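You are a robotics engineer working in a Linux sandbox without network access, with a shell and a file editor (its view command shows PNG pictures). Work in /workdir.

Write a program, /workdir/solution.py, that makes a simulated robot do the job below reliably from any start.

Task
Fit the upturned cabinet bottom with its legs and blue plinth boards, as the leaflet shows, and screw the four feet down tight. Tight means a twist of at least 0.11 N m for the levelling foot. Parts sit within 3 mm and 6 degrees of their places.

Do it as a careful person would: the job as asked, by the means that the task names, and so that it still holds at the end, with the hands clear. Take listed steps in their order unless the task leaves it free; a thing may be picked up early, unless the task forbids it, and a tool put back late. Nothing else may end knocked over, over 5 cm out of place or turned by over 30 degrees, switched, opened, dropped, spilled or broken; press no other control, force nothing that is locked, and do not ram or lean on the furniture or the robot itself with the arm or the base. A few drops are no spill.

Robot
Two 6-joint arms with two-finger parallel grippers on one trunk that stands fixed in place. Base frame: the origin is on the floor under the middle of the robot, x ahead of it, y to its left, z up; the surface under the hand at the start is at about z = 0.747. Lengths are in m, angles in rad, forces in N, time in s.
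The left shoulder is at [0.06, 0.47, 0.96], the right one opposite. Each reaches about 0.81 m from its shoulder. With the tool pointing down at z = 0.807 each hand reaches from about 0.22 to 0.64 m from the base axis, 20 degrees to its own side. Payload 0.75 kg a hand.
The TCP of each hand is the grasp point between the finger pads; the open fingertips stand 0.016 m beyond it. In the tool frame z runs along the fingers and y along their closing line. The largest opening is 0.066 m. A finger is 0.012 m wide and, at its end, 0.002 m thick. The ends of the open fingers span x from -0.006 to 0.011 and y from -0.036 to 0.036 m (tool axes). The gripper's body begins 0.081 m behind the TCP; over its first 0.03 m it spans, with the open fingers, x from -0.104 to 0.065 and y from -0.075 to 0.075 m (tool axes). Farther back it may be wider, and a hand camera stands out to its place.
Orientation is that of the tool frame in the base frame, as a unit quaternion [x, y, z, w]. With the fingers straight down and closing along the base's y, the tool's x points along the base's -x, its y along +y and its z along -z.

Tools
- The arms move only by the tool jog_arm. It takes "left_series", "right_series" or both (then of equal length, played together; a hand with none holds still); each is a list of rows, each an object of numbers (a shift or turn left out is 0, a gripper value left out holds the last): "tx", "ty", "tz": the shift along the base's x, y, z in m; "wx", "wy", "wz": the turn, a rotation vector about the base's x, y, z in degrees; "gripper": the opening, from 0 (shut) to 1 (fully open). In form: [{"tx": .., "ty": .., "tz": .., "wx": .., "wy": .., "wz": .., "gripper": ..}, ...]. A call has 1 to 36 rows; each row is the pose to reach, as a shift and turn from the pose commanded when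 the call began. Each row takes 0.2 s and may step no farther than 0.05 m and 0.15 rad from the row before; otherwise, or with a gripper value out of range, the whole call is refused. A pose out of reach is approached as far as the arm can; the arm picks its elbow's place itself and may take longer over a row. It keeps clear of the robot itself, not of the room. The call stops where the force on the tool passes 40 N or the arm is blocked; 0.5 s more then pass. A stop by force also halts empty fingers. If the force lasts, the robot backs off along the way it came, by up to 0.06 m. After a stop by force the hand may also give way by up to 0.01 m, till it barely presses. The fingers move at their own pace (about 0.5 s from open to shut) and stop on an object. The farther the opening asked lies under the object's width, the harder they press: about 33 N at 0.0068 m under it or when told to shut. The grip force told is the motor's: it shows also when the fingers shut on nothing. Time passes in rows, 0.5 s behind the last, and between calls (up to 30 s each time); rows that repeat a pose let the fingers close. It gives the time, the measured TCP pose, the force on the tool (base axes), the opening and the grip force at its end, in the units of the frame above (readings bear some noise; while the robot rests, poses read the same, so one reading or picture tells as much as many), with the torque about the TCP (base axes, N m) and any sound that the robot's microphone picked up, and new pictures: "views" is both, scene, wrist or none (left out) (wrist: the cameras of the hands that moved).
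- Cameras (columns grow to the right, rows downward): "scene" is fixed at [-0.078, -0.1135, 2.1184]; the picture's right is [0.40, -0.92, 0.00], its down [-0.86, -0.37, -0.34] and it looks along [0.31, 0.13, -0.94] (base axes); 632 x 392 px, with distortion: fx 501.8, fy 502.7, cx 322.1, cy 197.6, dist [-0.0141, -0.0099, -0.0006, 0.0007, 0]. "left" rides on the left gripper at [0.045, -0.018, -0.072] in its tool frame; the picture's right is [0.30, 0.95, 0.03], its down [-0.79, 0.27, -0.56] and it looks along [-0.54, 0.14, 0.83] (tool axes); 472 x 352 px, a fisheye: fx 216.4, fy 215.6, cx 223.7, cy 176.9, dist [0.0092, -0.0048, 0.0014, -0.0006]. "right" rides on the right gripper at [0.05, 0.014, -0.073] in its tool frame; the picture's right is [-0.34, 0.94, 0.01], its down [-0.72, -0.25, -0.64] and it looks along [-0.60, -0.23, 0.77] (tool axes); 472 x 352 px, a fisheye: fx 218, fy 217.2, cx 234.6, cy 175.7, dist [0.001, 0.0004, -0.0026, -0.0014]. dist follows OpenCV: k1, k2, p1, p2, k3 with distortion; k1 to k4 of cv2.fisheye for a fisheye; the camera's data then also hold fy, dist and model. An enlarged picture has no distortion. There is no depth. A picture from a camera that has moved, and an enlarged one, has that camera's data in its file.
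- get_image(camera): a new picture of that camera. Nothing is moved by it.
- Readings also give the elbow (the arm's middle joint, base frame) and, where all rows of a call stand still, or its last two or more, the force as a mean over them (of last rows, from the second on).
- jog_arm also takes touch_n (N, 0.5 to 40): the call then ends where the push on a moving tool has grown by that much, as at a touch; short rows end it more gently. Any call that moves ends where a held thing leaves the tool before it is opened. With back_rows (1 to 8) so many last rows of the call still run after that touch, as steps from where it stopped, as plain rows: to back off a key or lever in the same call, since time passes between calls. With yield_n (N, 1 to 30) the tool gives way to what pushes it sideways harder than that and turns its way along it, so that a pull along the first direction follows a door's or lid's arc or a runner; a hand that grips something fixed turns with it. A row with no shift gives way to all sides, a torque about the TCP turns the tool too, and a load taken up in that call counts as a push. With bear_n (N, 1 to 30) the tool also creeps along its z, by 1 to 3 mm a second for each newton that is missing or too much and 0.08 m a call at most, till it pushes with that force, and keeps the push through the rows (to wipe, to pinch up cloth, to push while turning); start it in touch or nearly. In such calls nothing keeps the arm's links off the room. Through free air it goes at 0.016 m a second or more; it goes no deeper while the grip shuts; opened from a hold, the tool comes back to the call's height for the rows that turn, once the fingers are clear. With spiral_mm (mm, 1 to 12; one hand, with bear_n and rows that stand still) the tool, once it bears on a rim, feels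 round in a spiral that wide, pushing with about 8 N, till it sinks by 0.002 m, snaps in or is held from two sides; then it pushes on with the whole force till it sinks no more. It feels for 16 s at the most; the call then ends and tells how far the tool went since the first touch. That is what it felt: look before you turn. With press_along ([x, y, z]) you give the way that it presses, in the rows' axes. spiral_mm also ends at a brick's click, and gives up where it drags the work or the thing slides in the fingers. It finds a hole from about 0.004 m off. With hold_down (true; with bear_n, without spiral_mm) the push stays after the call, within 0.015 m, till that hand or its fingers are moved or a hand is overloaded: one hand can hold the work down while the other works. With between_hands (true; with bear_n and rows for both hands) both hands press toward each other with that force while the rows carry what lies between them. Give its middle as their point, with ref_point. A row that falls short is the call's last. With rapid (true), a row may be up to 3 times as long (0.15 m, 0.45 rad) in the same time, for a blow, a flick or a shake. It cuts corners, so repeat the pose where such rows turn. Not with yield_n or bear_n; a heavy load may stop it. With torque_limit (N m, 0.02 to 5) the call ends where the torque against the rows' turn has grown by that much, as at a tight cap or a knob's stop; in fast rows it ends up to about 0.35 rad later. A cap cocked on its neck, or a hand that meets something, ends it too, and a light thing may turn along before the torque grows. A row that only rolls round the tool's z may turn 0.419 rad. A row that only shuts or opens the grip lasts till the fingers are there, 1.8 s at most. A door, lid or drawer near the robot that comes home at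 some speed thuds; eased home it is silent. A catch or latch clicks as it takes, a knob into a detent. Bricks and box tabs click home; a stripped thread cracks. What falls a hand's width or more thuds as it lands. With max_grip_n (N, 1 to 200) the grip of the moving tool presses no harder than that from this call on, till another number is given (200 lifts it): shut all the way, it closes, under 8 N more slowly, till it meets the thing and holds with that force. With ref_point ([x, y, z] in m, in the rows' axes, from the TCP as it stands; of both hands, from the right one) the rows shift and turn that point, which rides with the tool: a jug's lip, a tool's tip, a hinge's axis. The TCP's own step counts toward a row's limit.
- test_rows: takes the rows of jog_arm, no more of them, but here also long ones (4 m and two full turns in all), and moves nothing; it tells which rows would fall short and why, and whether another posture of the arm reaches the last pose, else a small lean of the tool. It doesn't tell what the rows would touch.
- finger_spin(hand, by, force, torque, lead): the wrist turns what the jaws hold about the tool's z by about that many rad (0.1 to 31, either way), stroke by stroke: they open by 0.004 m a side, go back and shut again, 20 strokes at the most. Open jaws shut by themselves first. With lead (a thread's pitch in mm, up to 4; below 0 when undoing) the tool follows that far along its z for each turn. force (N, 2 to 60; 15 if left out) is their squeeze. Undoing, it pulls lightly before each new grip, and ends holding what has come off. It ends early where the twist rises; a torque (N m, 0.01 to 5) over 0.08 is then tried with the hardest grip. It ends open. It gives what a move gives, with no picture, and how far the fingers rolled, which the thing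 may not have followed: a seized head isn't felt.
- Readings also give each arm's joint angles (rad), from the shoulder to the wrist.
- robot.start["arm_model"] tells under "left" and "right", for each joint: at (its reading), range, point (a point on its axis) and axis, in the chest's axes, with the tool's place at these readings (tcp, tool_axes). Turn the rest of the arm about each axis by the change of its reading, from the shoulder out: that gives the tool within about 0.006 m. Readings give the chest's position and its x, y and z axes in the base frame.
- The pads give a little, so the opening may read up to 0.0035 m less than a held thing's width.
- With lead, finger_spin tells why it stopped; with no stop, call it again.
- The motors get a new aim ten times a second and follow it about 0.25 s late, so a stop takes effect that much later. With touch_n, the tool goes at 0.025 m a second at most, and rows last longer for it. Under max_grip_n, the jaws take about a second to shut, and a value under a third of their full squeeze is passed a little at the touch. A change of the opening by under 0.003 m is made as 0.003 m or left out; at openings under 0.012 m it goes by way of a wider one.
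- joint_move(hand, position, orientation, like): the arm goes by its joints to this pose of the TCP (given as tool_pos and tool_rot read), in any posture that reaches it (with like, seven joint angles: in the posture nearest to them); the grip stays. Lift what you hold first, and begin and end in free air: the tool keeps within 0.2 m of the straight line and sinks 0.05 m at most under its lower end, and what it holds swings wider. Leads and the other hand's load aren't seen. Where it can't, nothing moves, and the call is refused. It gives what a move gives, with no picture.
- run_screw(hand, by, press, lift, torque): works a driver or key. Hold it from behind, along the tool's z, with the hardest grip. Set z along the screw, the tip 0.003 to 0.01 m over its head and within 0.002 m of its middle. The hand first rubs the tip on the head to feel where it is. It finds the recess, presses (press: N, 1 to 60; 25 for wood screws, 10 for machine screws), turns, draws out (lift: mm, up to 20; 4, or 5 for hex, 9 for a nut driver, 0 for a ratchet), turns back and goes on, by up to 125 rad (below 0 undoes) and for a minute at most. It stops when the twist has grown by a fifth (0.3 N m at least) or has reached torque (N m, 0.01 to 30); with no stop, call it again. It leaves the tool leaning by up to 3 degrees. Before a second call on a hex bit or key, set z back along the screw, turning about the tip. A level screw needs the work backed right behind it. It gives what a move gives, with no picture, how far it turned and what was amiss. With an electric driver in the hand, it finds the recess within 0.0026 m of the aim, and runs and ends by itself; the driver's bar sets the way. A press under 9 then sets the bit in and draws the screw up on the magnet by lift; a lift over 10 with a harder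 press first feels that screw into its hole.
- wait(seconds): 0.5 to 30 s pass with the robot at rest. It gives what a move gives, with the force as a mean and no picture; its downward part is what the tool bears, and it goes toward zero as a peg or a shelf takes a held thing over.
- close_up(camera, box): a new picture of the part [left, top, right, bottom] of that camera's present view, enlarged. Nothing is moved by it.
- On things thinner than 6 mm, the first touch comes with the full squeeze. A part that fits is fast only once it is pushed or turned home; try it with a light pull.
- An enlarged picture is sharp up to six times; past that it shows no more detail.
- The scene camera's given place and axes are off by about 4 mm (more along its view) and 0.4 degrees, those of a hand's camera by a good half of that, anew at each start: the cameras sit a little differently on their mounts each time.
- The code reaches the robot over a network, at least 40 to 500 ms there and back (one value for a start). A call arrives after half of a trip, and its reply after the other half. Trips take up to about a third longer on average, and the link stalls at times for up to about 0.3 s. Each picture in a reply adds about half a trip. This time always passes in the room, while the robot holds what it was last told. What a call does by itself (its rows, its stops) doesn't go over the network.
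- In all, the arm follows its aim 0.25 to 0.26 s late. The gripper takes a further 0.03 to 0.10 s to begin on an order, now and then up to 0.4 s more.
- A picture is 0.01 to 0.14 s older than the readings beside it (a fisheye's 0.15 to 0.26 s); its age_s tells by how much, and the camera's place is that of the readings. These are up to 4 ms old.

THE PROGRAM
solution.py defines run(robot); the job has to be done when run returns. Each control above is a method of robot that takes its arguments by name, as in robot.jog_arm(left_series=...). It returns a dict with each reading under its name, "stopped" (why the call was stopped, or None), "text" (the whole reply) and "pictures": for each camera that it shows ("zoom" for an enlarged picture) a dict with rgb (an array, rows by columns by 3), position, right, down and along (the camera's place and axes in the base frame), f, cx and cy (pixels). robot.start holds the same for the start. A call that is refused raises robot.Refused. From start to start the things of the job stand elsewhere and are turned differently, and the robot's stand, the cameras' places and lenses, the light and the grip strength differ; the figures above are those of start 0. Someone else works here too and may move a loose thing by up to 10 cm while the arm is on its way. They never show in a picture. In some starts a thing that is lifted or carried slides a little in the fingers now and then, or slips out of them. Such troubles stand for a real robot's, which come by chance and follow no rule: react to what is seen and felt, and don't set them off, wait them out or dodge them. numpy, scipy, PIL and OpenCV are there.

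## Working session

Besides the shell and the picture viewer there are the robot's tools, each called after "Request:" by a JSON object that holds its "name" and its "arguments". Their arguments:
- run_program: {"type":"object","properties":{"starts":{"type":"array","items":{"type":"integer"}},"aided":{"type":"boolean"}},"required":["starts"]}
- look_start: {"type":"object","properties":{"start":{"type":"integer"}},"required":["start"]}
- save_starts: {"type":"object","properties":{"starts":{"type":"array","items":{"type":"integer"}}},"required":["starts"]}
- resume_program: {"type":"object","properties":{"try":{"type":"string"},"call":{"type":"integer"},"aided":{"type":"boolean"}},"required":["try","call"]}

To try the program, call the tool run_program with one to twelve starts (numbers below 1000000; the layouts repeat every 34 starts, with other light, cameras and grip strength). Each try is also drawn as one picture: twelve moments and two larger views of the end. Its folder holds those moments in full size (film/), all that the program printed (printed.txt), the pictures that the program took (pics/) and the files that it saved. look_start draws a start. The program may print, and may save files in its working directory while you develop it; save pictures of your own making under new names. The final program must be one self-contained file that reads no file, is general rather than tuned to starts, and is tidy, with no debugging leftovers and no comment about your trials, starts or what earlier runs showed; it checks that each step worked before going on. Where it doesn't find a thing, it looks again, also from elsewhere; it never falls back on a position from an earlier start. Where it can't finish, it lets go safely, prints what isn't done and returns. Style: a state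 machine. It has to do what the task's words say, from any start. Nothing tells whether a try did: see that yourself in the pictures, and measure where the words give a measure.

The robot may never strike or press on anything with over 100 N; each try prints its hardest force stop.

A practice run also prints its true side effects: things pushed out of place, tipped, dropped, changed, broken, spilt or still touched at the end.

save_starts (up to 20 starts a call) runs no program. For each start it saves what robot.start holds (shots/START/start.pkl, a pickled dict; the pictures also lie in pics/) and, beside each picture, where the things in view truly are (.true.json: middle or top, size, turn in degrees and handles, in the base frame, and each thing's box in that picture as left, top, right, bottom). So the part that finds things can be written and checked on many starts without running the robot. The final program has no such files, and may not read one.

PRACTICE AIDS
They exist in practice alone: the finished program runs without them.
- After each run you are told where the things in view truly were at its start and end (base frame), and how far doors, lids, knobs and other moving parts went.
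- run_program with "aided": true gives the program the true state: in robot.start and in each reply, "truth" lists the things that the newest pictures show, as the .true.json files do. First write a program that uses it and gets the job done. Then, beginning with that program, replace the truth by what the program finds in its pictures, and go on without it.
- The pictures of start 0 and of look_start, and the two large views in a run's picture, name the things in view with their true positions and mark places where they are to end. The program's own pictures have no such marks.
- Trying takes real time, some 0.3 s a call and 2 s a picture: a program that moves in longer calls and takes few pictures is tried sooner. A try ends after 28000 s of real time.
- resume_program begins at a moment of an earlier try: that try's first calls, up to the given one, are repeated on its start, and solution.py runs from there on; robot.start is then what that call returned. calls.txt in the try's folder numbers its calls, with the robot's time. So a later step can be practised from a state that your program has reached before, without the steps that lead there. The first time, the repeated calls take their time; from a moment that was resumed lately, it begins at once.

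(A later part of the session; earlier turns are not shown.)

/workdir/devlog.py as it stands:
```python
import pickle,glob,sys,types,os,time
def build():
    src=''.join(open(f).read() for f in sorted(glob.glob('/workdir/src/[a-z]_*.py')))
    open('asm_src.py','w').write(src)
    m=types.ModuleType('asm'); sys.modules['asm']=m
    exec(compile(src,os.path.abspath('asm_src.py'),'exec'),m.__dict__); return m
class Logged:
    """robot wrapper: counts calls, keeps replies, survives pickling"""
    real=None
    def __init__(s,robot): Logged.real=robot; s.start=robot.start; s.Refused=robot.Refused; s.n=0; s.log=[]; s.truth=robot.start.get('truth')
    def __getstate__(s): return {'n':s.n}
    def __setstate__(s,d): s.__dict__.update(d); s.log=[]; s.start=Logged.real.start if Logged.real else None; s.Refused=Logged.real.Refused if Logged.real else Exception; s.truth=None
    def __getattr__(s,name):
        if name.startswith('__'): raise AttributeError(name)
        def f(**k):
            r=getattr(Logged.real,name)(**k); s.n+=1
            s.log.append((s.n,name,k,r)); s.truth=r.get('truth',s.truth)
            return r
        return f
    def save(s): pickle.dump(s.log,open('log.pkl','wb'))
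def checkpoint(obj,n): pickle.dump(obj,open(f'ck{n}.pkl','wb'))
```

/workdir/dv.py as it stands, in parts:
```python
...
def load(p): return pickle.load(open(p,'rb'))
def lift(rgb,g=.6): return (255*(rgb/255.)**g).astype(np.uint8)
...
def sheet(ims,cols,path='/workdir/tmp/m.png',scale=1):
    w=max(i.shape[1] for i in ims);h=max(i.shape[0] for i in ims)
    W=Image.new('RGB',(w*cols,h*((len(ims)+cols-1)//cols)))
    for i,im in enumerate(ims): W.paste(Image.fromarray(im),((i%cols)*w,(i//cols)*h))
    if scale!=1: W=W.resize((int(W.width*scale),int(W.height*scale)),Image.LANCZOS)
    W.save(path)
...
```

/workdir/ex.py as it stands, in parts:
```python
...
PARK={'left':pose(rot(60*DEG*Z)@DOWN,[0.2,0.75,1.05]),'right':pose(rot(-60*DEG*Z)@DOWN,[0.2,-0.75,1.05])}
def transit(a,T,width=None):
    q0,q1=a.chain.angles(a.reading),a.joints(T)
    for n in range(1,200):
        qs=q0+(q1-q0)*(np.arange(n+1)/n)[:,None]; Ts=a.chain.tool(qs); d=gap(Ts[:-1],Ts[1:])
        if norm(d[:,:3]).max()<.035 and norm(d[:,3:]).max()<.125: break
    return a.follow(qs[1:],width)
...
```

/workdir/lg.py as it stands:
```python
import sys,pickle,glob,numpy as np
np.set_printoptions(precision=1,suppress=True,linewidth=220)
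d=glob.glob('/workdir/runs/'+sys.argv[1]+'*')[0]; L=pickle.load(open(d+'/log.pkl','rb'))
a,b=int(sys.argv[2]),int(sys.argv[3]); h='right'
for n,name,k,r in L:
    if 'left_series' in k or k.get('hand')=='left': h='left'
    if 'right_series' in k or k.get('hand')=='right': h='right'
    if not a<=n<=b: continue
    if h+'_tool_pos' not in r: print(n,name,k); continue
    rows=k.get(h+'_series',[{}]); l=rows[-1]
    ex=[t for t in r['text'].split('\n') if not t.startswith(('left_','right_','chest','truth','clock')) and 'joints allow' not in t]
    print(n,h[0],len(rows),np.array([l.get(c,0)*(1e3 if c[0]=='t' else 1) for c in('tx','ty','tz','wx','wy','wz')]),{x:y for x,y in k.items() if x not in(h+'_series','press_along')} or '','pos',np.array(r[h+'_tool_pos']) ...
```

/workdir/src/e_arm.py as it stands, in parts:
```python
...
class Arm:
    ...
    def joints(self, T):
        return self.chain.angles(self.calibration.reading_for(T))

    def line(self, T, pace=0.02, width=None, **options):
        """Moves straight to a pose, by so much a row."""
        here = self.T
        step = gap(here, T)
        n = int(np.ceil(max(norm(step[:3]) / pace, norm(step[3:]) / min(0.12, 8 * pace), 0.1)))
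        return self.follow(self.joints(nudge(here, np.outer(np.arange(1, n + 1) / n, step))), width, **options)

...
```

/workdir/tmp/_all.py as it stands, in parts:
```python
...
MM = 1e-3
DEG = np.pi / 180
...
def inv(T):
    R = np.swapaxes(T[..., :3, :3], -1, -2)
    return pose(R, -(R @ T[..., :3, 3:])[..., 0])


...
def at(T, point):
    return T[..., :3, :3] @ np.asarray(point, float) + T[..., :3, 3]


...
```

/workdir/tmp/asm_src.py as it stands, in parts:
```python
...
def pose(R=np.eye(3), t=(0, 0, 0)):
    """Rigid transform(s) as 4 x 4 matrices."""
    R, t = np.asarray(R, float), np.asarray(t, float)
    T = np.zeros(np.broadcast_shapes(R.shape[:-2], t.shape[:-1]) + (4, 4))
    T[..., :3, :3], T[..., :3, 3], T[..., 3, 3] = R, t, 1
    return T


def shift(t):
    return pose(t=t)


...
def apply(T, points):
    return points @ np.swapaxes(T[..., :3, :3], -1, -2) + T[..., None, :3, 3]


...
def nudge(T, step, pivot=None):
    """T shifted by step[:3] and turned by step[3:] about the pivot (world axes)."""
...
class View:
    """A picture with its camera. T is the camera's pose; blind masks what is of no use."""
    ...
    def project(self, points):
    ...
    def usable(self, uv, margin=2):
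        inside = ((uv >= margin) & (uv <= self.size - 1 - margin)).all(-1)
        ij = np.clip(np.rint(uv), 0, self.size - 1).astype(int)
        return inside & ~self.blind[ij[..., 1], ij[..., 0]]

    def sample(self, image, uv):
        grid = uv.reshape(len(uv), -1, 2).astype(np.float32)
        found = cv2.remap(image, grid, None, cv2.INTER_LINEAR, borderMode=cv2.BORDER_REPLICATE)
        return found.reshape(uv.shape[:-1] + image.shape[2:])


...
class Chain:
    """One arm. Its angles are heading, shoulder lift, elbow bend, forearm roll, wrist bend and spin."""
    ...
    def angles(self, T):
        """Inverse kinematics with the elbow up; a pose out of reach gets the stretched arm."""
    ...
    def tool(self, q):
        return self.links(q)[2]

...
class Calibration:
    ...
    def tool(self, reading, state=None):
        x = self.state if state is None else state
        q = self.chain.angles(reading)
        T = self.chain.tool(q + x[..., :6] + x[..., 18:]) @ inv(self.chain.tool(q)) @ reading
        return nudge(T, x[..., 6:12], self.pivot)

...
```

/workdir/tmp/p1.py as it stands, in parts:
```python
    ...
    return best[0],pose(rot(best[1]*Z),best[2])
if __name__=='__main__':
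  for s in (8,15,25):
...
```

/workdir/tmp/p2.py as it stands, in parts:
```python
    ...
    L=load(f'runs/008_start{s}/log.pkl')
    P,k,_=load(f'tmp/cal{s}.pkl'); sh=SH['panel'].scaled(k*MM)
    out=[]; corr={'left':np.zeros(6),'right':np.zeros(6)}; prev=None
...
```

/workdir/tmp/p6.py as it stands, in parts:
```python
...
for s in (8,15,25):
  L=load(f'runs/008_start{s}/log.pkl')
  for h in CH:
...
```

View /workdir/tmp/m.png

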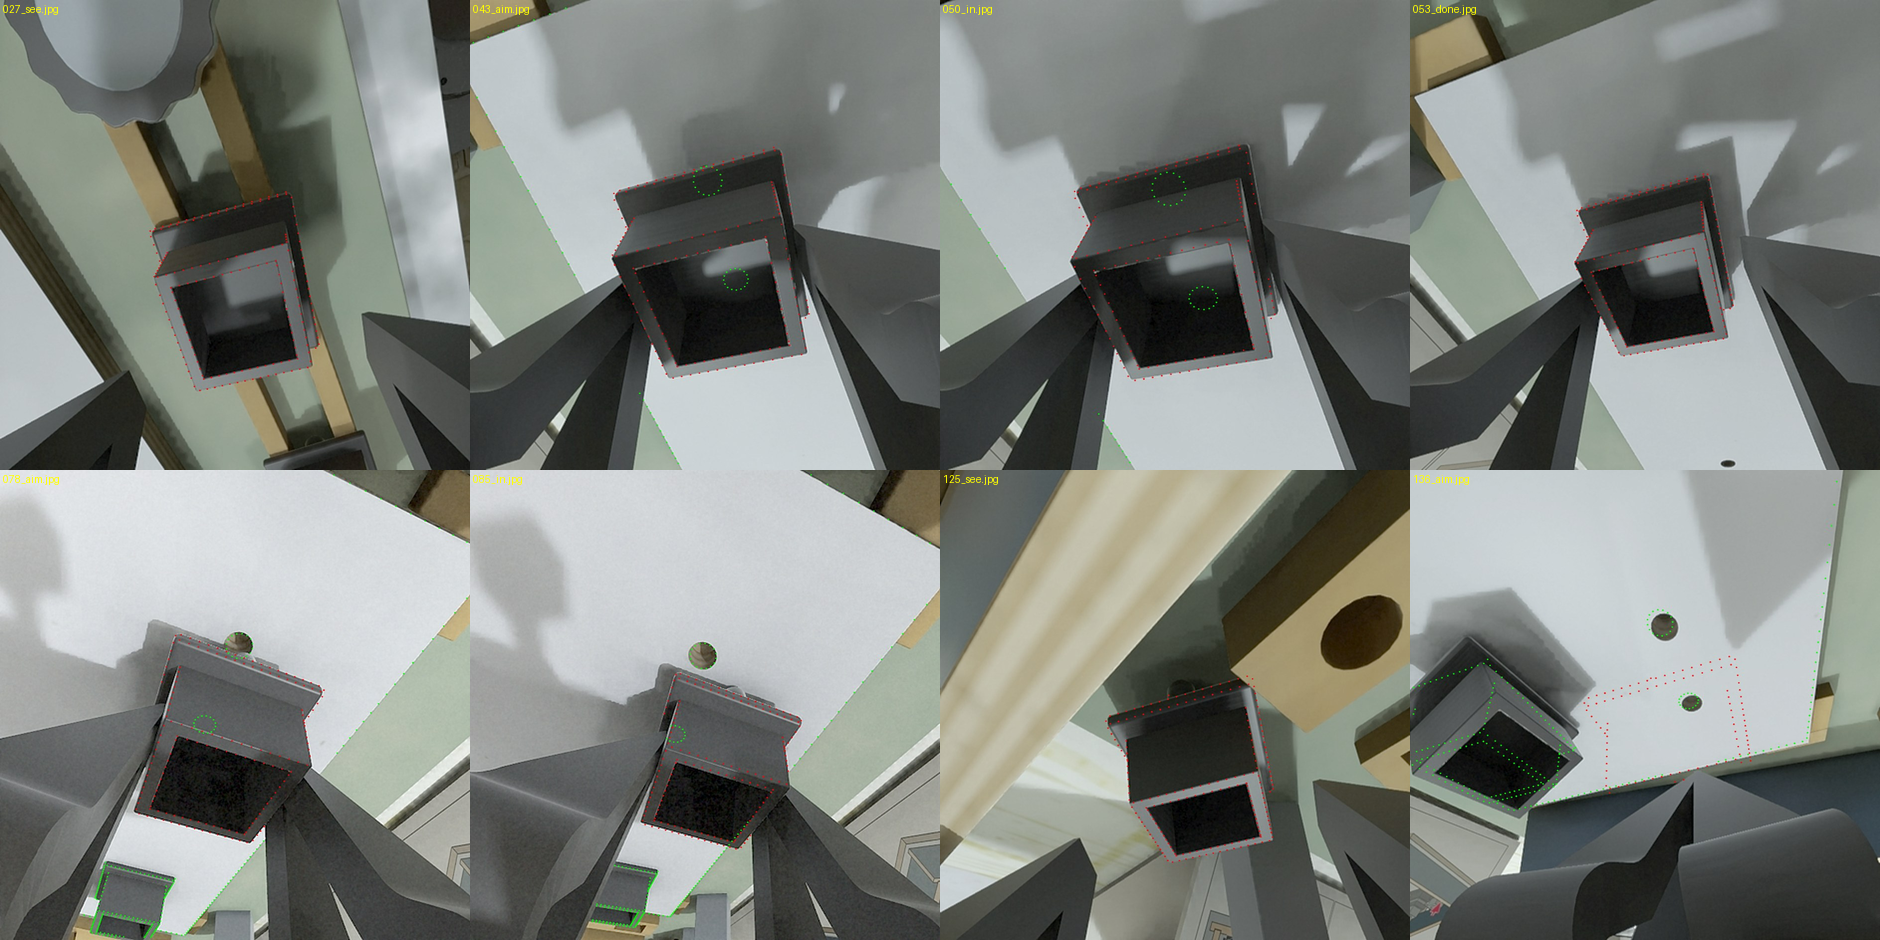

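```bash
cd /workdir; python3 lg.py 009 141 153 | cut -c1-230; cat > tmp/j1.py <<'E'
exec(open('/workdir/dv.py').read())
L=load(glob.glob('runs/'+sys.argv[1]+'*/log.pkl')[0]); st=load('shots/8/start.pkl')
np.set_printoptions(precision=0)
rd=lambda r,h:pose(Rotation.from_quat(r[h+'_tool_rot']).as_matrix(),r[h+'_tool_pos'])
for h in ('right','left'):
    C=Chain(st['arm_model'][h],[0,0,.96]); T=rd(st,h); 
    for n,name,k,r in L:
        if h+'_series' in k:
            l=k[h+'_series'][-1]; step=np.array([l.get(c,0)*(1 if c[0]=='t' else DEG) for c in('tx','ty','tz','wx','wy','wz')])
            T2=rd(r,h); q=C.angles(T)
            dc=C.angles(nudge(T,step))-q; dq=C.angles(T2)-q
            if any(a<=n<=b for a,b in ((27,33),(38,47),(70,82),(105,116))): print(n,h[0],len(k[h+'_series']),'dcmd',dc*1e3,'dq',dq*1e3,'diff',(dc-dq)*1e3,'joints',(np.array(r[h+'_joint angles'])*1e3))
            T=T2
        elif k.get('camera')==h:
            v=View(list(r['pictures'].values())[0]); m=inv(rd(st,h))@View(st['pictures'][h]).T
            if any(a<=n<=b for a,b in ((27,33),(38,47),(70,82),(105,116))): print(n,'pic',(C.angles(v.T@inv(m))-C.angles(T))*1e3)
E
python3 tmp/j1.py 009
```

```text
141 get_image {'camera': 'right'}
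142 close_up {'camera': 'right', 'box': [103, 0, 322, 218]}
143 r 2 [  0.8  -2.6 -14.8  -1.1   0.9  -0.6]  pos [403.5  74.1 823.1] F [ -7.6 -10.    0.5] M [0.08, -0.02, 0.03] w 0.0 26N 
144 r 2 [-2.1 -2.7 -7.4 -0.5  0.8 -0.4]  pos [403.7  73.1 821.3] F [ 0.  -1.4  1.9] M [0.09, -0.06, 0.04] w 0.0 25N 
145 r 2 [-3.6  1.1 -3.2 -0.2  0.1  0.3]  pos [403.6  71.9 817.1] F [1.1 2.2 1.5] M [-0.05, 0.02, 0.12] w 0.0 25N 
146 r 3 [0. 0. 0. 0. 0. 0.] {'bear_n': 8, 'spiral_mm': 5} pos [402.1  80.8 793.2] F [8.8 8.9 7.1] M [-0.08, 0.0, -0.02] w 0.0 25N the right tool went since the first touch: [-0.0015, 0.0067, -0.0039]
147 r 10 [0. 0. 0. 0. 0. 0.] {'bear_n': 25} pos [402.9  83.2 793.4] F [-10.6 -19.3  26.1] M [-0.21, 0.12, 0.05] w 0.0 25N 
148 get_image {'camera': 'right'}
149 close_up {'camera': 'right', 'box': [94, 13, 311, 229]}
150 r 2 [0. 0. 0. 0. 0. 0.]  pos [404.5  83.7 794. ] F [ -9.5 -16.4  26.5] M [-0.22, 0.01, -0.02] w 2.5 0N 
151 r 4 [ -0.2 -24.1  44.2   0.7  -0.7   0.1]  pos [387.7  59.2 794.4] F [ 9.6 14.8 -2.6] M [-0.02, 0.06, 0.0] w 2.5 0N 
152 close_up {'camera': 'right', 'box': [87, 44, 313, 269]}
153 r 8 [ -2.5  -7.1 143.8  -0.4  -0.4  -0.5]  pos [386.5  46.7 923.9] F [ 0.5 -0.7 -3.8] M [0.07, -0.04, 0.07] w 45.8 0N 
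27 pic [ 1.  1.  3. -2. -5. -0.]
28 r 2 dcmd [ -6. -56. -48.   6.  -6.   8.] dq [ -4. -62. -38.  -1.  -3.   2.] diff [ -2.   6. -10.   7.  -3.   7.] joints [1127.  939.    0.  857.  -12. 1407. -204.]
29 r 2 dcmd [-1. 24. 16.  0. -9. -2.] dq [ -2.  -2.   4.   3. -10.  -1.] diff [ 2. 26. 12. -2.  1. -1.] joints [1126.  939.    0.  866.  -10. 1393. -204.]
30 r 2 dcmd [ 9. 10.  6. -5.  1.  2.] dq [-0.  4.  0. -3.  2. -2.] diff [10.  6.  6. -2. -1.  4.] joints [1126.  934.    0.  867.  -12. 1395. -204.]
31 r 2 dcmd [ 2.  6.  6.  5. -2.  2.] dq [ 2. 10.  8.  3. -7.  1.] diff [ 0. -3. -3.  2.  4.  1.] joints [1126.  929.    0.  869.  -10. 1393. -204.]
32 r 3 dcmd [  0. -60.  14.  -5. -47.   2.] dq [  1. -24.  23.  -3. -44.   2.] diff [ -0. -36.  -9.  -2.  -3.  -0.] joints [1127.  951.    0.  894.  -12. 1347. -202.]
33 r 2 dcmd [ -1. -10.  -1.   5.  -6.  -2.] dq [  0. -10.   2.   1. -10.   0.] diff [-1. -0. -3.  4.  4. -2.] joints [1127.  962.    0.  895.  -10. 1339. -202.]
38 r 6 dcmd [   9.  -79.  262.   -4. -314.   -1.] dq [   7.  -28.  311.    0. -333.   -2.] diff [  2. -51. -49.  -4.  20.   1.] joints [ 759.  895.    0.  908.   -9. 1384. -712.]
39 pic [ 0. -1.  3. -1. -5.  0.]
40 pic [ 0. -1.  3. -1. -5.  0.]
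41 r 4 dcmd [  7. -47. -49. -14.   6.  19.] dq [  6. -46. -34. -12.  -1.   6.] diff [  1.  -1. -15.  -2.   7.  13.] joints [ 766.  941.    0.  876.  -19. 1382. -705.]
42 pic [ 0.  2.  4. -1. -5.  2.]
43 pic [ 0.  2.  4. -1. -5.  2.]
44 r 2 dcmd [ 2. -7. -6. -2.  2.  3.] dq [ 1. -0.  3.  0. -5.  4.] diff [ 1. -7. -8. -2.  6. -0.] joints [ 766.  942.    0.  876.  -19. 1381. -703.]
45 r 2 dcmd [ 1. -5. -4. -3.  0.  1.] dq [  3. -21. -30. -10.  21.   2.] diff [ -2.  16.  26.   6. -21.  -1.] joints [ 768.  962.    0.  848.  -28. 1400. -700.]
46 r 2 dcmd [ -9.  24.  27.   6. -22.  -5.] dq [ -0.  11.  24.   1. -32.   3.] diff [-9. 13.  3.  5. 10. -8.] joints [ 768.  951.    0.  873.  -26. 1368. -700.]
47 r 3 dcmd [0. 0. 0. 0. 0. 0.] dq [  -1.   35.  104.    4. -102.    9.] diff [   1.  -35. -104.   -4.  102.   -9.] joints [ 768.  915.    0.  976.  -23. 1264. -691.]
105 r 6 dcmd [   9. -120.  180.    4. -286.   -6.] dq [   0. -114.  174.    3. -284.  -13.] diff [ 9. -7.  6.  1. -1.  7.] joints [ 871.  724.    0. 1230.  -16. 1239. -604.]
106 pic [ 0.  1.  2. -1. -6.  1.]
107 pic [ 0.  1.  2. -1. -6.  1.]
108 r 4 dcmd [  7. -33. -13. -20. -17.  22.] dq [  3. -28.   4. -13. -19.   2.] diff [  4.  -4. -17.  -6.   1.  20.] joints [ 874.  752.    0. 1232.  -28. 1222. -602.]
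109 r 2 dcmd [ 5. -0. -3. -4. -5. 16.] dq [ 8. -3. -3. -8. -2. 20.] diff [-3.  2. -0.  5. -3. -4.] joints [ 881.  756.    0. 1230.  -37. 1218. -583.]
110 r 2 dcmd [ -9.  18.   1.   4.  -3. -12.] dq [ 1. -1. -8. -1.  2.  1.] diff [-10.  19.  10.   5.  -5. -13.] joints [ 881.  756.    0. 1222.  -37. 1220. -583.]
111 r 2 dcmd [-4.  5. 14.  5. -5. -4.] dq [-6.  1.  5. 10. -6. -9.] diff [ 2.  5.  9. -5.  1.  5.] joints [ 876.  756.    0. 1227.  -28. 1215. -590.]
112 pic [ 0.  0.  2. -1. -4.  1.]
113 pic [ 0.  0.  2. -1. -4.  1.]
114 r 2 dcmd [  8. -11.   3.  -2.   2.  12.] dq [ 2. -0.  6. -6. -4. 13.] diff [  6. -11.  -4.   4.   6.  -1.] joints [ 878.  754.    0. 1236.  -30. 1208. -579.]
115 r 3 dcmd [0. 0. 0. 0. 0. 0.] dq [  2.  -3.  40.  -4. -61.   8.] diff [ -2.   3. -40.   4.  61.  -8.] joints [ 880.  757.    0. 1274.  -37. 1148. -571.]
116 r 10 dcmd [0. 0. 0. 0. 0. 0.] dq [ -1.   5.   8.   2. -18.  -5.] diff [ 1. -5. -8. -2. 18.  5.] joints [ 880.  754.    0. 1281.  -35. 1133. -574.]
70 l 6 dcmd [  -9.  -65.  264.   -7. -309.   46.] dq [  -3.  -45.  278.  -12. -324.   53.] diff [ -6. -20. -14.   4.  14.  -7.] joints [ 742.  876.    0.  920.  155. 1189. -963.]
71 pic [-2. -3. -5.  4.  3. -4.]
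72 pic [-2. -3. -4.  4.  1. -4.]
73 l 5 dcmd [ -2.  27.  82.  12. -87.  19.] dq [ -4.  -6.  80.  11. -87.  18.] diff [ 1. 32.  1.  1. -0.  1.] joints [ 745.  880.    0. 1002.  145. 1100. -981.]
74 l 2 dcmd [ -0.   9. -11.   3.   1. -14.] dq [-0. 13.  5.  3. -5. -2.] diff [  0.  -4. -16.  -0.   6. -13.] joints [ 745.  869.    0. 1004.  143. 1100. -981.]
75 l 2 dcmd [  0. -25. -10.   0.   7. -13.] dq [ -0.   0.  -4.   1.   9. -17.] diff [  0. -25.  -6.  -0.  -2.   4.] joints [ 745.  869.    0.  998.  143. 1107. -962.]
76 l 2 dcmd [ 1. -6. -2.  1. -3. 12.] dq [-0. -0. -1.  4. -5. -1.] diff [ 1. -5. -1. -3.  2. 13.] joints [ 745.  869.    0.  998.  140. 1101. -963.]
77 pic [-1. -2. -5.  2.  4. -1.]
78 pic [-1. -2. -5.  2.  4. -1.]
79 l 2 dcmd [  9.  -2.  26.  -7. -14.   9.] dq [  0.  -4.  14.  -5. -17.  14.] diff [ 8.  2. 12. -2.  4. -5.] joints [ 745.  873.    0. 1012.  143. 1086. -977.]
80 l 2 dcmd [  1.   8. -13.   3.   8. -12.] dq [-0.  1. -1.  2. 11. -9.] diff [  1.   7. -12.   1.  -3.  -3.] joints [ 745.  873.    0. 1014.  143. 1094. -969.]
81 l 2 dcmd [ 1.  2. -3. -3. -3. 12.] dq [ 2.  0. -9. -8.  4.  8.] diff [-1.  2.  5.  5. -7.  4.] joints [ 745.  871.    0. 1004.  147. 1098. -974.]
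82 l 3 dcmd [0. 0. 0. 0. 0. 0.] dq [  3. -12.  -4.   2. -59.  -2.] diff [-3. 12.  4. -2. 59.  2.] joints [ 742.  885.    0.  998.  147. 1040. -972.]
```

```bash
cd /workdir; cat > solution.py <<'E'
import sys; sys.path.insert(0,'/workdir')
from ex import *
def run(robot):
    R=devlog.Logged(robot); a=Arm(R,'right'); b=Arm(R,'left'); transit(b,PARK['left'])
    np.set_printoptions(precision=0)
    C=a.chain
    T0=pose(rot(.9*Z)@DOWN,[.37,-.1,.87]); transit(a,shift(.08*Z)@T0); a.line(T0)
    sg=np.array([1,-1,1,1,1,-1])
    for j,st,n in ((0,2,12),(1,4,14),(2,3,14),(4,2,10)):
        q0=C.angles(a.reading); qc=q0+a.play-C.sag(q0); j0=None; out=[]
        for s in [1]*n+[-1]*n:
            q1=qc.copy(); q1[j]+=s*st*1e-3
            r=a.jog([gap(C.tool(qc),C.tool(q1))]); qc=q1
            J=np.array(r['right_joint angles'])[[0,1,3,4,5,6]]*sg
            j0=J if j0 is None else j0
            out.append(np.r_[(C.angles(a.reading)-q0)[j],(J-j0)[j],(J-j0)[4]]*1e3)
        print('joint',j,'step',st); print(np.array(out).T)
    np.set_printoptions(precision=1)
    # ILC approach test
    for p in ([.37,-.1,.87],[.47,-.06,.86]):
        T0=pose(rot(.9*Z)@DOWN,p); transit(a,shift(.05*Z)@T0)
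        q=a.joints(T0); s=np.where(a.joints(shift(-.005*Z)@T0)-q<-1e-4,-1,1)
        delta=s*(2.5*DEAD_BAND+.004)+(q-a.joints(shift(.008*Z)@T0))
        qq=C.angles(a.reading); c=C.tool(qq+a.play-C.sag(qq)); qc=q+s*DEAD_BAND-C.sag(q)
        for it in range(6):
            path=C.tool(qc-np.outer([1,1,1,.66,.33,0,0],delta))
            if it==0: path=np.r_[[nudge(c,gap(c,path[0])*.5)],path]
            a.jog(gap(c,path)); c=path[-1]
            e=gap(T0,a.T); print('ilc',it,e*U,(C.angles(a.reading)-q)*1e3)
            if it in(0,1,2): qc=qc-(C.angles(a.reading)-q)
        for i in range(8):
            a.jog([np.r_[0,0,-.002,0,0,0]]); print('   down',gap(T0,a.T)*U)
        a.play=s*DEAD_BAND
    R.save()
E
```

```text
(no output)
```

Request:
{"name": "run_program", "arguments": {"starts": [8]}}

```text
start 8: the program ran to its end; ended at 147 s after 134 calls; force stops 0; side effects: none; picture: runs/010_start8/film.png
truly, at the start (base frame, m): leg socket middle [0.303, 0.122, 0.787], turned 84.0 degrees; square leg middle [0.28, -0.189, 0.805], turned 84.0 degrees; leg socket middle [0.295, 0.037, 0.787], turned 76.0 degrees; square leg middle [0.344, -0.196, 0.805], turned 84.0 degrees; leg socket middle [0.52, -0.281, 0.786], turned -127.0 degrees; square leg middle [0.54, -0.136, 0.803], turned 24.0 degrees; leg socket middle [0.275, -0.125, 0.787], turned -100.0 degrees; square leg middle [0.545, -0.228, 0.803], turned 111.0 degrees; long plinth board middle [0.427, 0.186, 0.803], turned -11.0 degrees; short plinth board middle [0.293, -0.328, 0.803], turned 174.0 degrees; long plinth board middle [0.426, 0.287, 0.803], turned -5.0 degrees; short plinth board middle [0.459, -0.346, 0.803], turned 174.0 degrees; levelling foot middle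 [0.273, -0.26, 0.785], turned -149.0 degrees; levelling foot middle [0.337, -0.266, 0.785], turned 115.0 degrees; levelling foot middle [0.402, -0.273, 0.785], turned 90.0 degrees; levelling foot middle [0.287, -0.031, 0.781], turned 132.0 degrees
truly, at the end (base frame, m): leg socket middle [0.303, 0.122, 0.787], turned 84.0 degrees; square leg middle [0.28, -0.189, 0.805], turned 84.0 degrees; leg socket middle [0.295, 0.037, 0.787], turned 76.0 degrees; square leg middle [0.344, -0.196, 0.805], turned 84.0 degrees; leg socket middle [0.52, -0.281, 0.786], turned -127.0 degrees; square leg middle [0.54, -0.136, 0.803], turned 24.0 degrees; leg socket middle [0.275, -0.125, 0.787], turned -100.0 degrees; square leg middle [0.545, -0.228, 0.803], turned 111.0 degrees; long plinth board middle [0.427, 0.186, 0.803], turned -11.0 degrees; short plinth board middle [0.293, -0.328, 0.803], turned 174.0 degrees; long plinth board middle [0.426, 0.287, 0.803], turned -5.0 degrees; short plinth board middle [0.459, -0.346, 0.803], turned 174.0 degrees; levelling foot middle [0.273, -0.26, 0.785], turned -149.0 degrees; levelling foot middle [0.337, -0.266, 0.785], turned 115.0 degrees; levelling foot middle [0.402, -0.273, 0.785], turned 90.0 degrees; levelling foot middle [0.287, -0.031, 0.781], turned 132.0 degrees
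0.   0.   2.   9.   9.  14.  16.  21.  26.  31.  31.  31.  31.  31.  31.  31.  31.  30.  26.  24.  19.  17.   7.   7.   0.]
 [  0.   4.   2.  -5.  -1.   2.  -1.   2.  -1.  -1.  -5.  -1.  -7.  -5.  -8. -10.  -7. -10.  -7.  -7.  -5.  -3.  -7.  -3.  -7.  -1.  -5.   2.]]
joint 2 step 3
[[  1.   1.   7.   6.  10.  14.  17.  18.  19.  25.  26.  34.  39.  37.  38.  38.  33.  34.  34.  32.  21.  19.  20.  17.  12.  13.  13.  12.]
 [  0.   0.   3.   3.   7.  10.  15.  17.  17.  22.  24.  31.  36.  36.  36.  36.  31.  31.  31.  29.  19.  19.  17.  14.  10.  10.  10.  10.]
 [  0.  -5.  -1.  -1.  -7.  -5.  -8.  -7.  -5.  -5.  -1.  -5. -10.  -1.   0.   2.   4.  -8.  -7.  -1.   6.  -1.   0.   2.  -1.  -1.  -1.  -3.]]
joint 4 step 2
[[ 0. -3.  0.  6.  6. 12. 18. 18. 12. 12. 12. 12. 12. 15. 15.  9.  6.  6.  6.  5.]
 [ 0. -2.  0.  5.  5. 12. 16. 16. 14. 14. 14. 14. 14. 14. 14.  9.  5.  5.  5.  7.]
 [ 0. -2.  0.  5.  5. 12. 16. 16. 14. 14. 14. 14. 14. 14. 14.  9.  5.  5.  5.  7.]]
ilc 0 [ 1.3  4.2  4.9  0.7 -0.6  0.4] [  3.6   3.2 -12.   -0.3  -0.   -3. ]
ilc 1 [ 1.8 -2.5  1.3  0.3 -0.  -0.2] [-7.4  6.3  6.4  3.1 -3.5 -4.6]
ilc 2 [-0.   0.3 -0.9 -0.   0.1 -0.1] [ 0.1 -3.1 -2.2  0.9  0.9  1.9]
ilc 3 [-1.5 -0.3  1.   0.2 -0.2  0. ] [ 1.9  8.  10.3  0.2 -6.8  1.4]
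ilc 4 [ 0.  -0.2  0.4  0.2 -0.2  0. ] [-0.3  3.9  5.3  0.2 -5.9 -0.9]
ilc 5 [-1.1 -0.   0.2 -0.1 -0.2  0. ] [ 2.8  3.2  4.8 -2.9 -2.6  3.5]
   down [-1.2 -0.  -1.5 -0.1 -0.2  0. ]
   down [-1.5 -0.1 -3.9 -0.1 -0.2  0. ]
   down [-1.3 -0.1 -6.3  0.  -0.   0. ]
   down [-1.   0.3 -7.6 -0.1 -0.   0. ]
   down [ -1.4   0.3 -10.1  -0.    0.1   0. ]
   down [ -0.8   0.4 -11.3  -0.    0.    0. ]
   down [ -0.7   0.6 -13.8   0.   -0.    0. ]
   down [ -0.6   0.4 -15.    0.   -0.1   0. ]
ilc 0 [ 0.4 -1.  -0.4  0.1  0.   0.1] [-2.4  3.6  8.4  1.9 -5.4 -4.8]
ilc 1 [-0.6  1.3  0.2 -0.1 -0.   0.2] [ 3.  -4.3 -9.1 -1.9  5.4 -1. ]
ilc 2 [-0.3 -0.1 -1.5 -0.   0.1 -0.2] [ 0.  -1.5  2.2  0.7 -1.8  4. ]
ilc 3 [ 0.4 -1.  -1.7 -0.2  0.1 -0.1] [-1.3 -1.5  2.8 -1.2 -1.7  1. ]
ilc 4 [ 0.  -0.4  1.1  0.  -0.1  0.1] [-0.3  5.2  6.3 -0.7 -3.  -2.5]
ilc 5 [ 0.1 -0.8  0.4 -0.   0.1  0. ] [-1.3  1.   0.6  0.7  2.3 -1.8]
   down [ 0.2 -0.2 -1.  -0.   0.   0. ]
   down [ 0.2 -0.1 -2.6  0.  -0.1  0. ]
   down [ 0.6  0.2 -4.   0.2 -0.2  0. ]
   down [ 0.7  0.4 -6.5  0.2 -0.2  0. ]
   down [ 0.2 -0.1 -8.7  0.  -0.1  0. ]
   down [ 0.5  0.3 -9.9  0.2 -0.2  0. ]
   down [ -0.6  -0.7 -14.    0.    0.    0. ]
   down [ -0.7  -0.6 -15.   -0.    0.1   0. ]
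```

```bash
cd /workdir; cat runs/010*/printed.txt | head -32
```

```text
joint 0 step 2
[[-1. -1. -0.  0.  1.  2.  4.  8. 10. 12. 12. 17. 17. 18. 18. 17. 16. 14. 14. 11.  6.  5.  4.  5.]
 [ 0.  0.  0.  0.  2.  4.  6.  9. 11. 13. 13. 20. 20. 20. 20. 18. 18. 16. 16. 13.  7.  6.  6.  6.]
 [ 0.  0.  2.  2.  0.  0. -2. -4. -4. -4. -4. -4. -4. -7. -7. -7. -7. -7. -7. -5.  7.  7.  5.  5.]]
joint 1 step 4
[[  1.   2.   1.   0.   1.   2.   9.  10.  15.  17.  22.  27.  32.  34.  33.  32.  32.  32.  33.  34.  33.  26.  25.  20.  16.   9.   7.  -1.]
 [  0.   0.   0.   0.   0.   2.   9.   9.  14.  16.  21.  26.  31.  31.  31.  31.  31.  31.  31.  31.  30.  26.  24.  19.  17.   7.   7.   0.]
 [  0.   4.   2.  -5.  -1.   2.  -1.   2.  -1.  -1.  -5.  -1.  -7.  -5.  -8. -10.  -7. -10.  -7.  -7.  -5.  -3.  -7.  -3.  -7.  -1.  -5.   2.]]
joint 2 step 3
[[  1.   1.   7.   6.  10.  14.  17.  18.  19.  25.  26.  34.  39.  37.  38.  38.  33.  34.  34.  32.  21.  19.  20.  17.  12.  13.  13.  12.]
 [  0.   0.   3.   3.   7.  10.  15.  17.  17.  22.  24.  31.  36.  36.  36.  36.  31.  31.  31.  29.  19.  19.  17.  14.  10.  10.  10.  10.]
 [  0.  -5.  -1.  -1.  -7.  -5.  -8.  -7.  -5.  -5.  -1.  -5. -10.  -1.   0.   2.   4.  -8.  -7.  -1.   6.  -1.   0.   2.  -1.  -1.  -1.  -3.]]
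joint 4 step 2
[[ 0. -3.  0.  6.  6. 12. 18. 18. 12. 12. 12. 12. 12. 15. 15.  9.  6.  6.  6.  5.]
 [ 0. -2.  0.  5.  5. 12. 16. 16. 14. 14. 14. 14. 14. 14. 14.  9.  5.  5.  5.  7.]
 [ 0. -2.  0.  5.  5. 12. 16. 16. 14. 14. 14. 14. 14. 14. 14.  9.  5.  5.  5.  7.]]
ilc 0 [ 1.3  4.2  4.9  0.7 -0.6  0.4] [  3.6   3.2 -12.   -0.3  -0.   -3. ]
ilc 1 [ 1.8 -2.5  1.3  0.3 -0.  -0.2] [-7.4  6.3  6.4  3.1 -3.5 -4.6]
ilc 2 [-0.   0.3 -0.9 -0.   0.1 -0.1] [ 0.1 -3.1 -2.2  0.9  0.9  1.9]
ilc 3 [-1.5 -0.3  1.   0.2 -0.2  0. ] [ 1.9  8.  10.3  0.2 -6.8  1.4]
ilc 4 [ 0.  -0.2  0.4  0.2 -0.2  0. ] [-0.3  3.9  5.3  0.2 -5.9 -0.9]
ilc 5 [-1.1 -0.   0.2 -0.1 -0.2  0. ] [ 2.8  3.2  4.8 -2.9 -2.6  3.5]
   down [-1.2 -0.  -1.5 -0.1 -0.2  0. ]
   down [-1.5 -0.1 -3.9 -0.1 -0.2  0. ]
   down [-1.3 -0.1 -6.3  0.  -0.   0. ]
   down [-1.   0.3 -7.6 -0.1 -0.   0. ]
   down [ -1.4   0.3 -10.1  -0.    0.1   0. ]
   down [ -0.8   0.4 -11.3  -0.    0.    0. ]
   down [ -0.7   0.6 -13.8   0.   -0.    0. ]
   down [ -0.6   0.4 -15.    0.   -0.1   0. ]
ilc 0 [ 0.4 -1.  -0.4  0.1  0.   0.1] [-2.4  3.6  8.4  1.9 -5.4 -4.8]
ilc 1 [-0.6  1.3  0.2 -0.1 -0.   0.2] [ 3.  -4.3 -9.1 -1.9  5.4 -1. ]
```

```bash
cd /workdir; cat > tmp/k2.py <<'E'
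exec(open('/workdir/dv.py').read())
def mosaic(s,z,res=.5,xr=(-420,420),yr=(-200,220)):
    L=load(f'runs/008_start{s}/log.pkl'); P,k,_=load(f'tmp/cal{s}.pkl')
    tiles=[View(list(e[3]['pictures'].values())[0]) for e in L if e[1] in('scene','tile')]
    gx,gy=np.meshgrid(np.arange(*xr,res),np.arange(*yr,res)[::-1])
    pts=apply(P,np.stack([gx,gy,z+0*gx],-1).reshape(-1,3)*k*MM).reshape(gx.shape+(3,))
    im=np.zeros(gx.shape+(3,),np.uint8)
    for v in tiles:
        uv=v.project(pts); ok=v.usable(uv); im[ok]=v.sample(v.rgb,uv)[ok]
    im=lift(im,.7).copy()
    for x in range(-400,401,50): X_=int((x-xr[0])/res); cv2.line(im,(X_,0),(X_,9999),(255,0,0)); cv2.putText(im,str(x),(X_,12),0,.45,(255,255,0))
    for y in range(-200,201,50): Y_=int((yr[1]-y)/res); cv2.line(im,(0,Y_),(9999,Y_),(255,0,0)); cv2.putText(im,str(y),(0,Y_),0,.45,(255,255,0))
    print(s,k,at(inv(P),tiles[0].eye)/k)
    return im
if __name__=='__main__': sheet([mosaic(8,-2),mosaic(25,-2)],1)
E
python3 tmp/k2.py
```

```text
8 0.9861932938856016 [-0.27  0.34  0.98]
25 0.9270216962524654 [-0.05  0.42  1.1 ]
```

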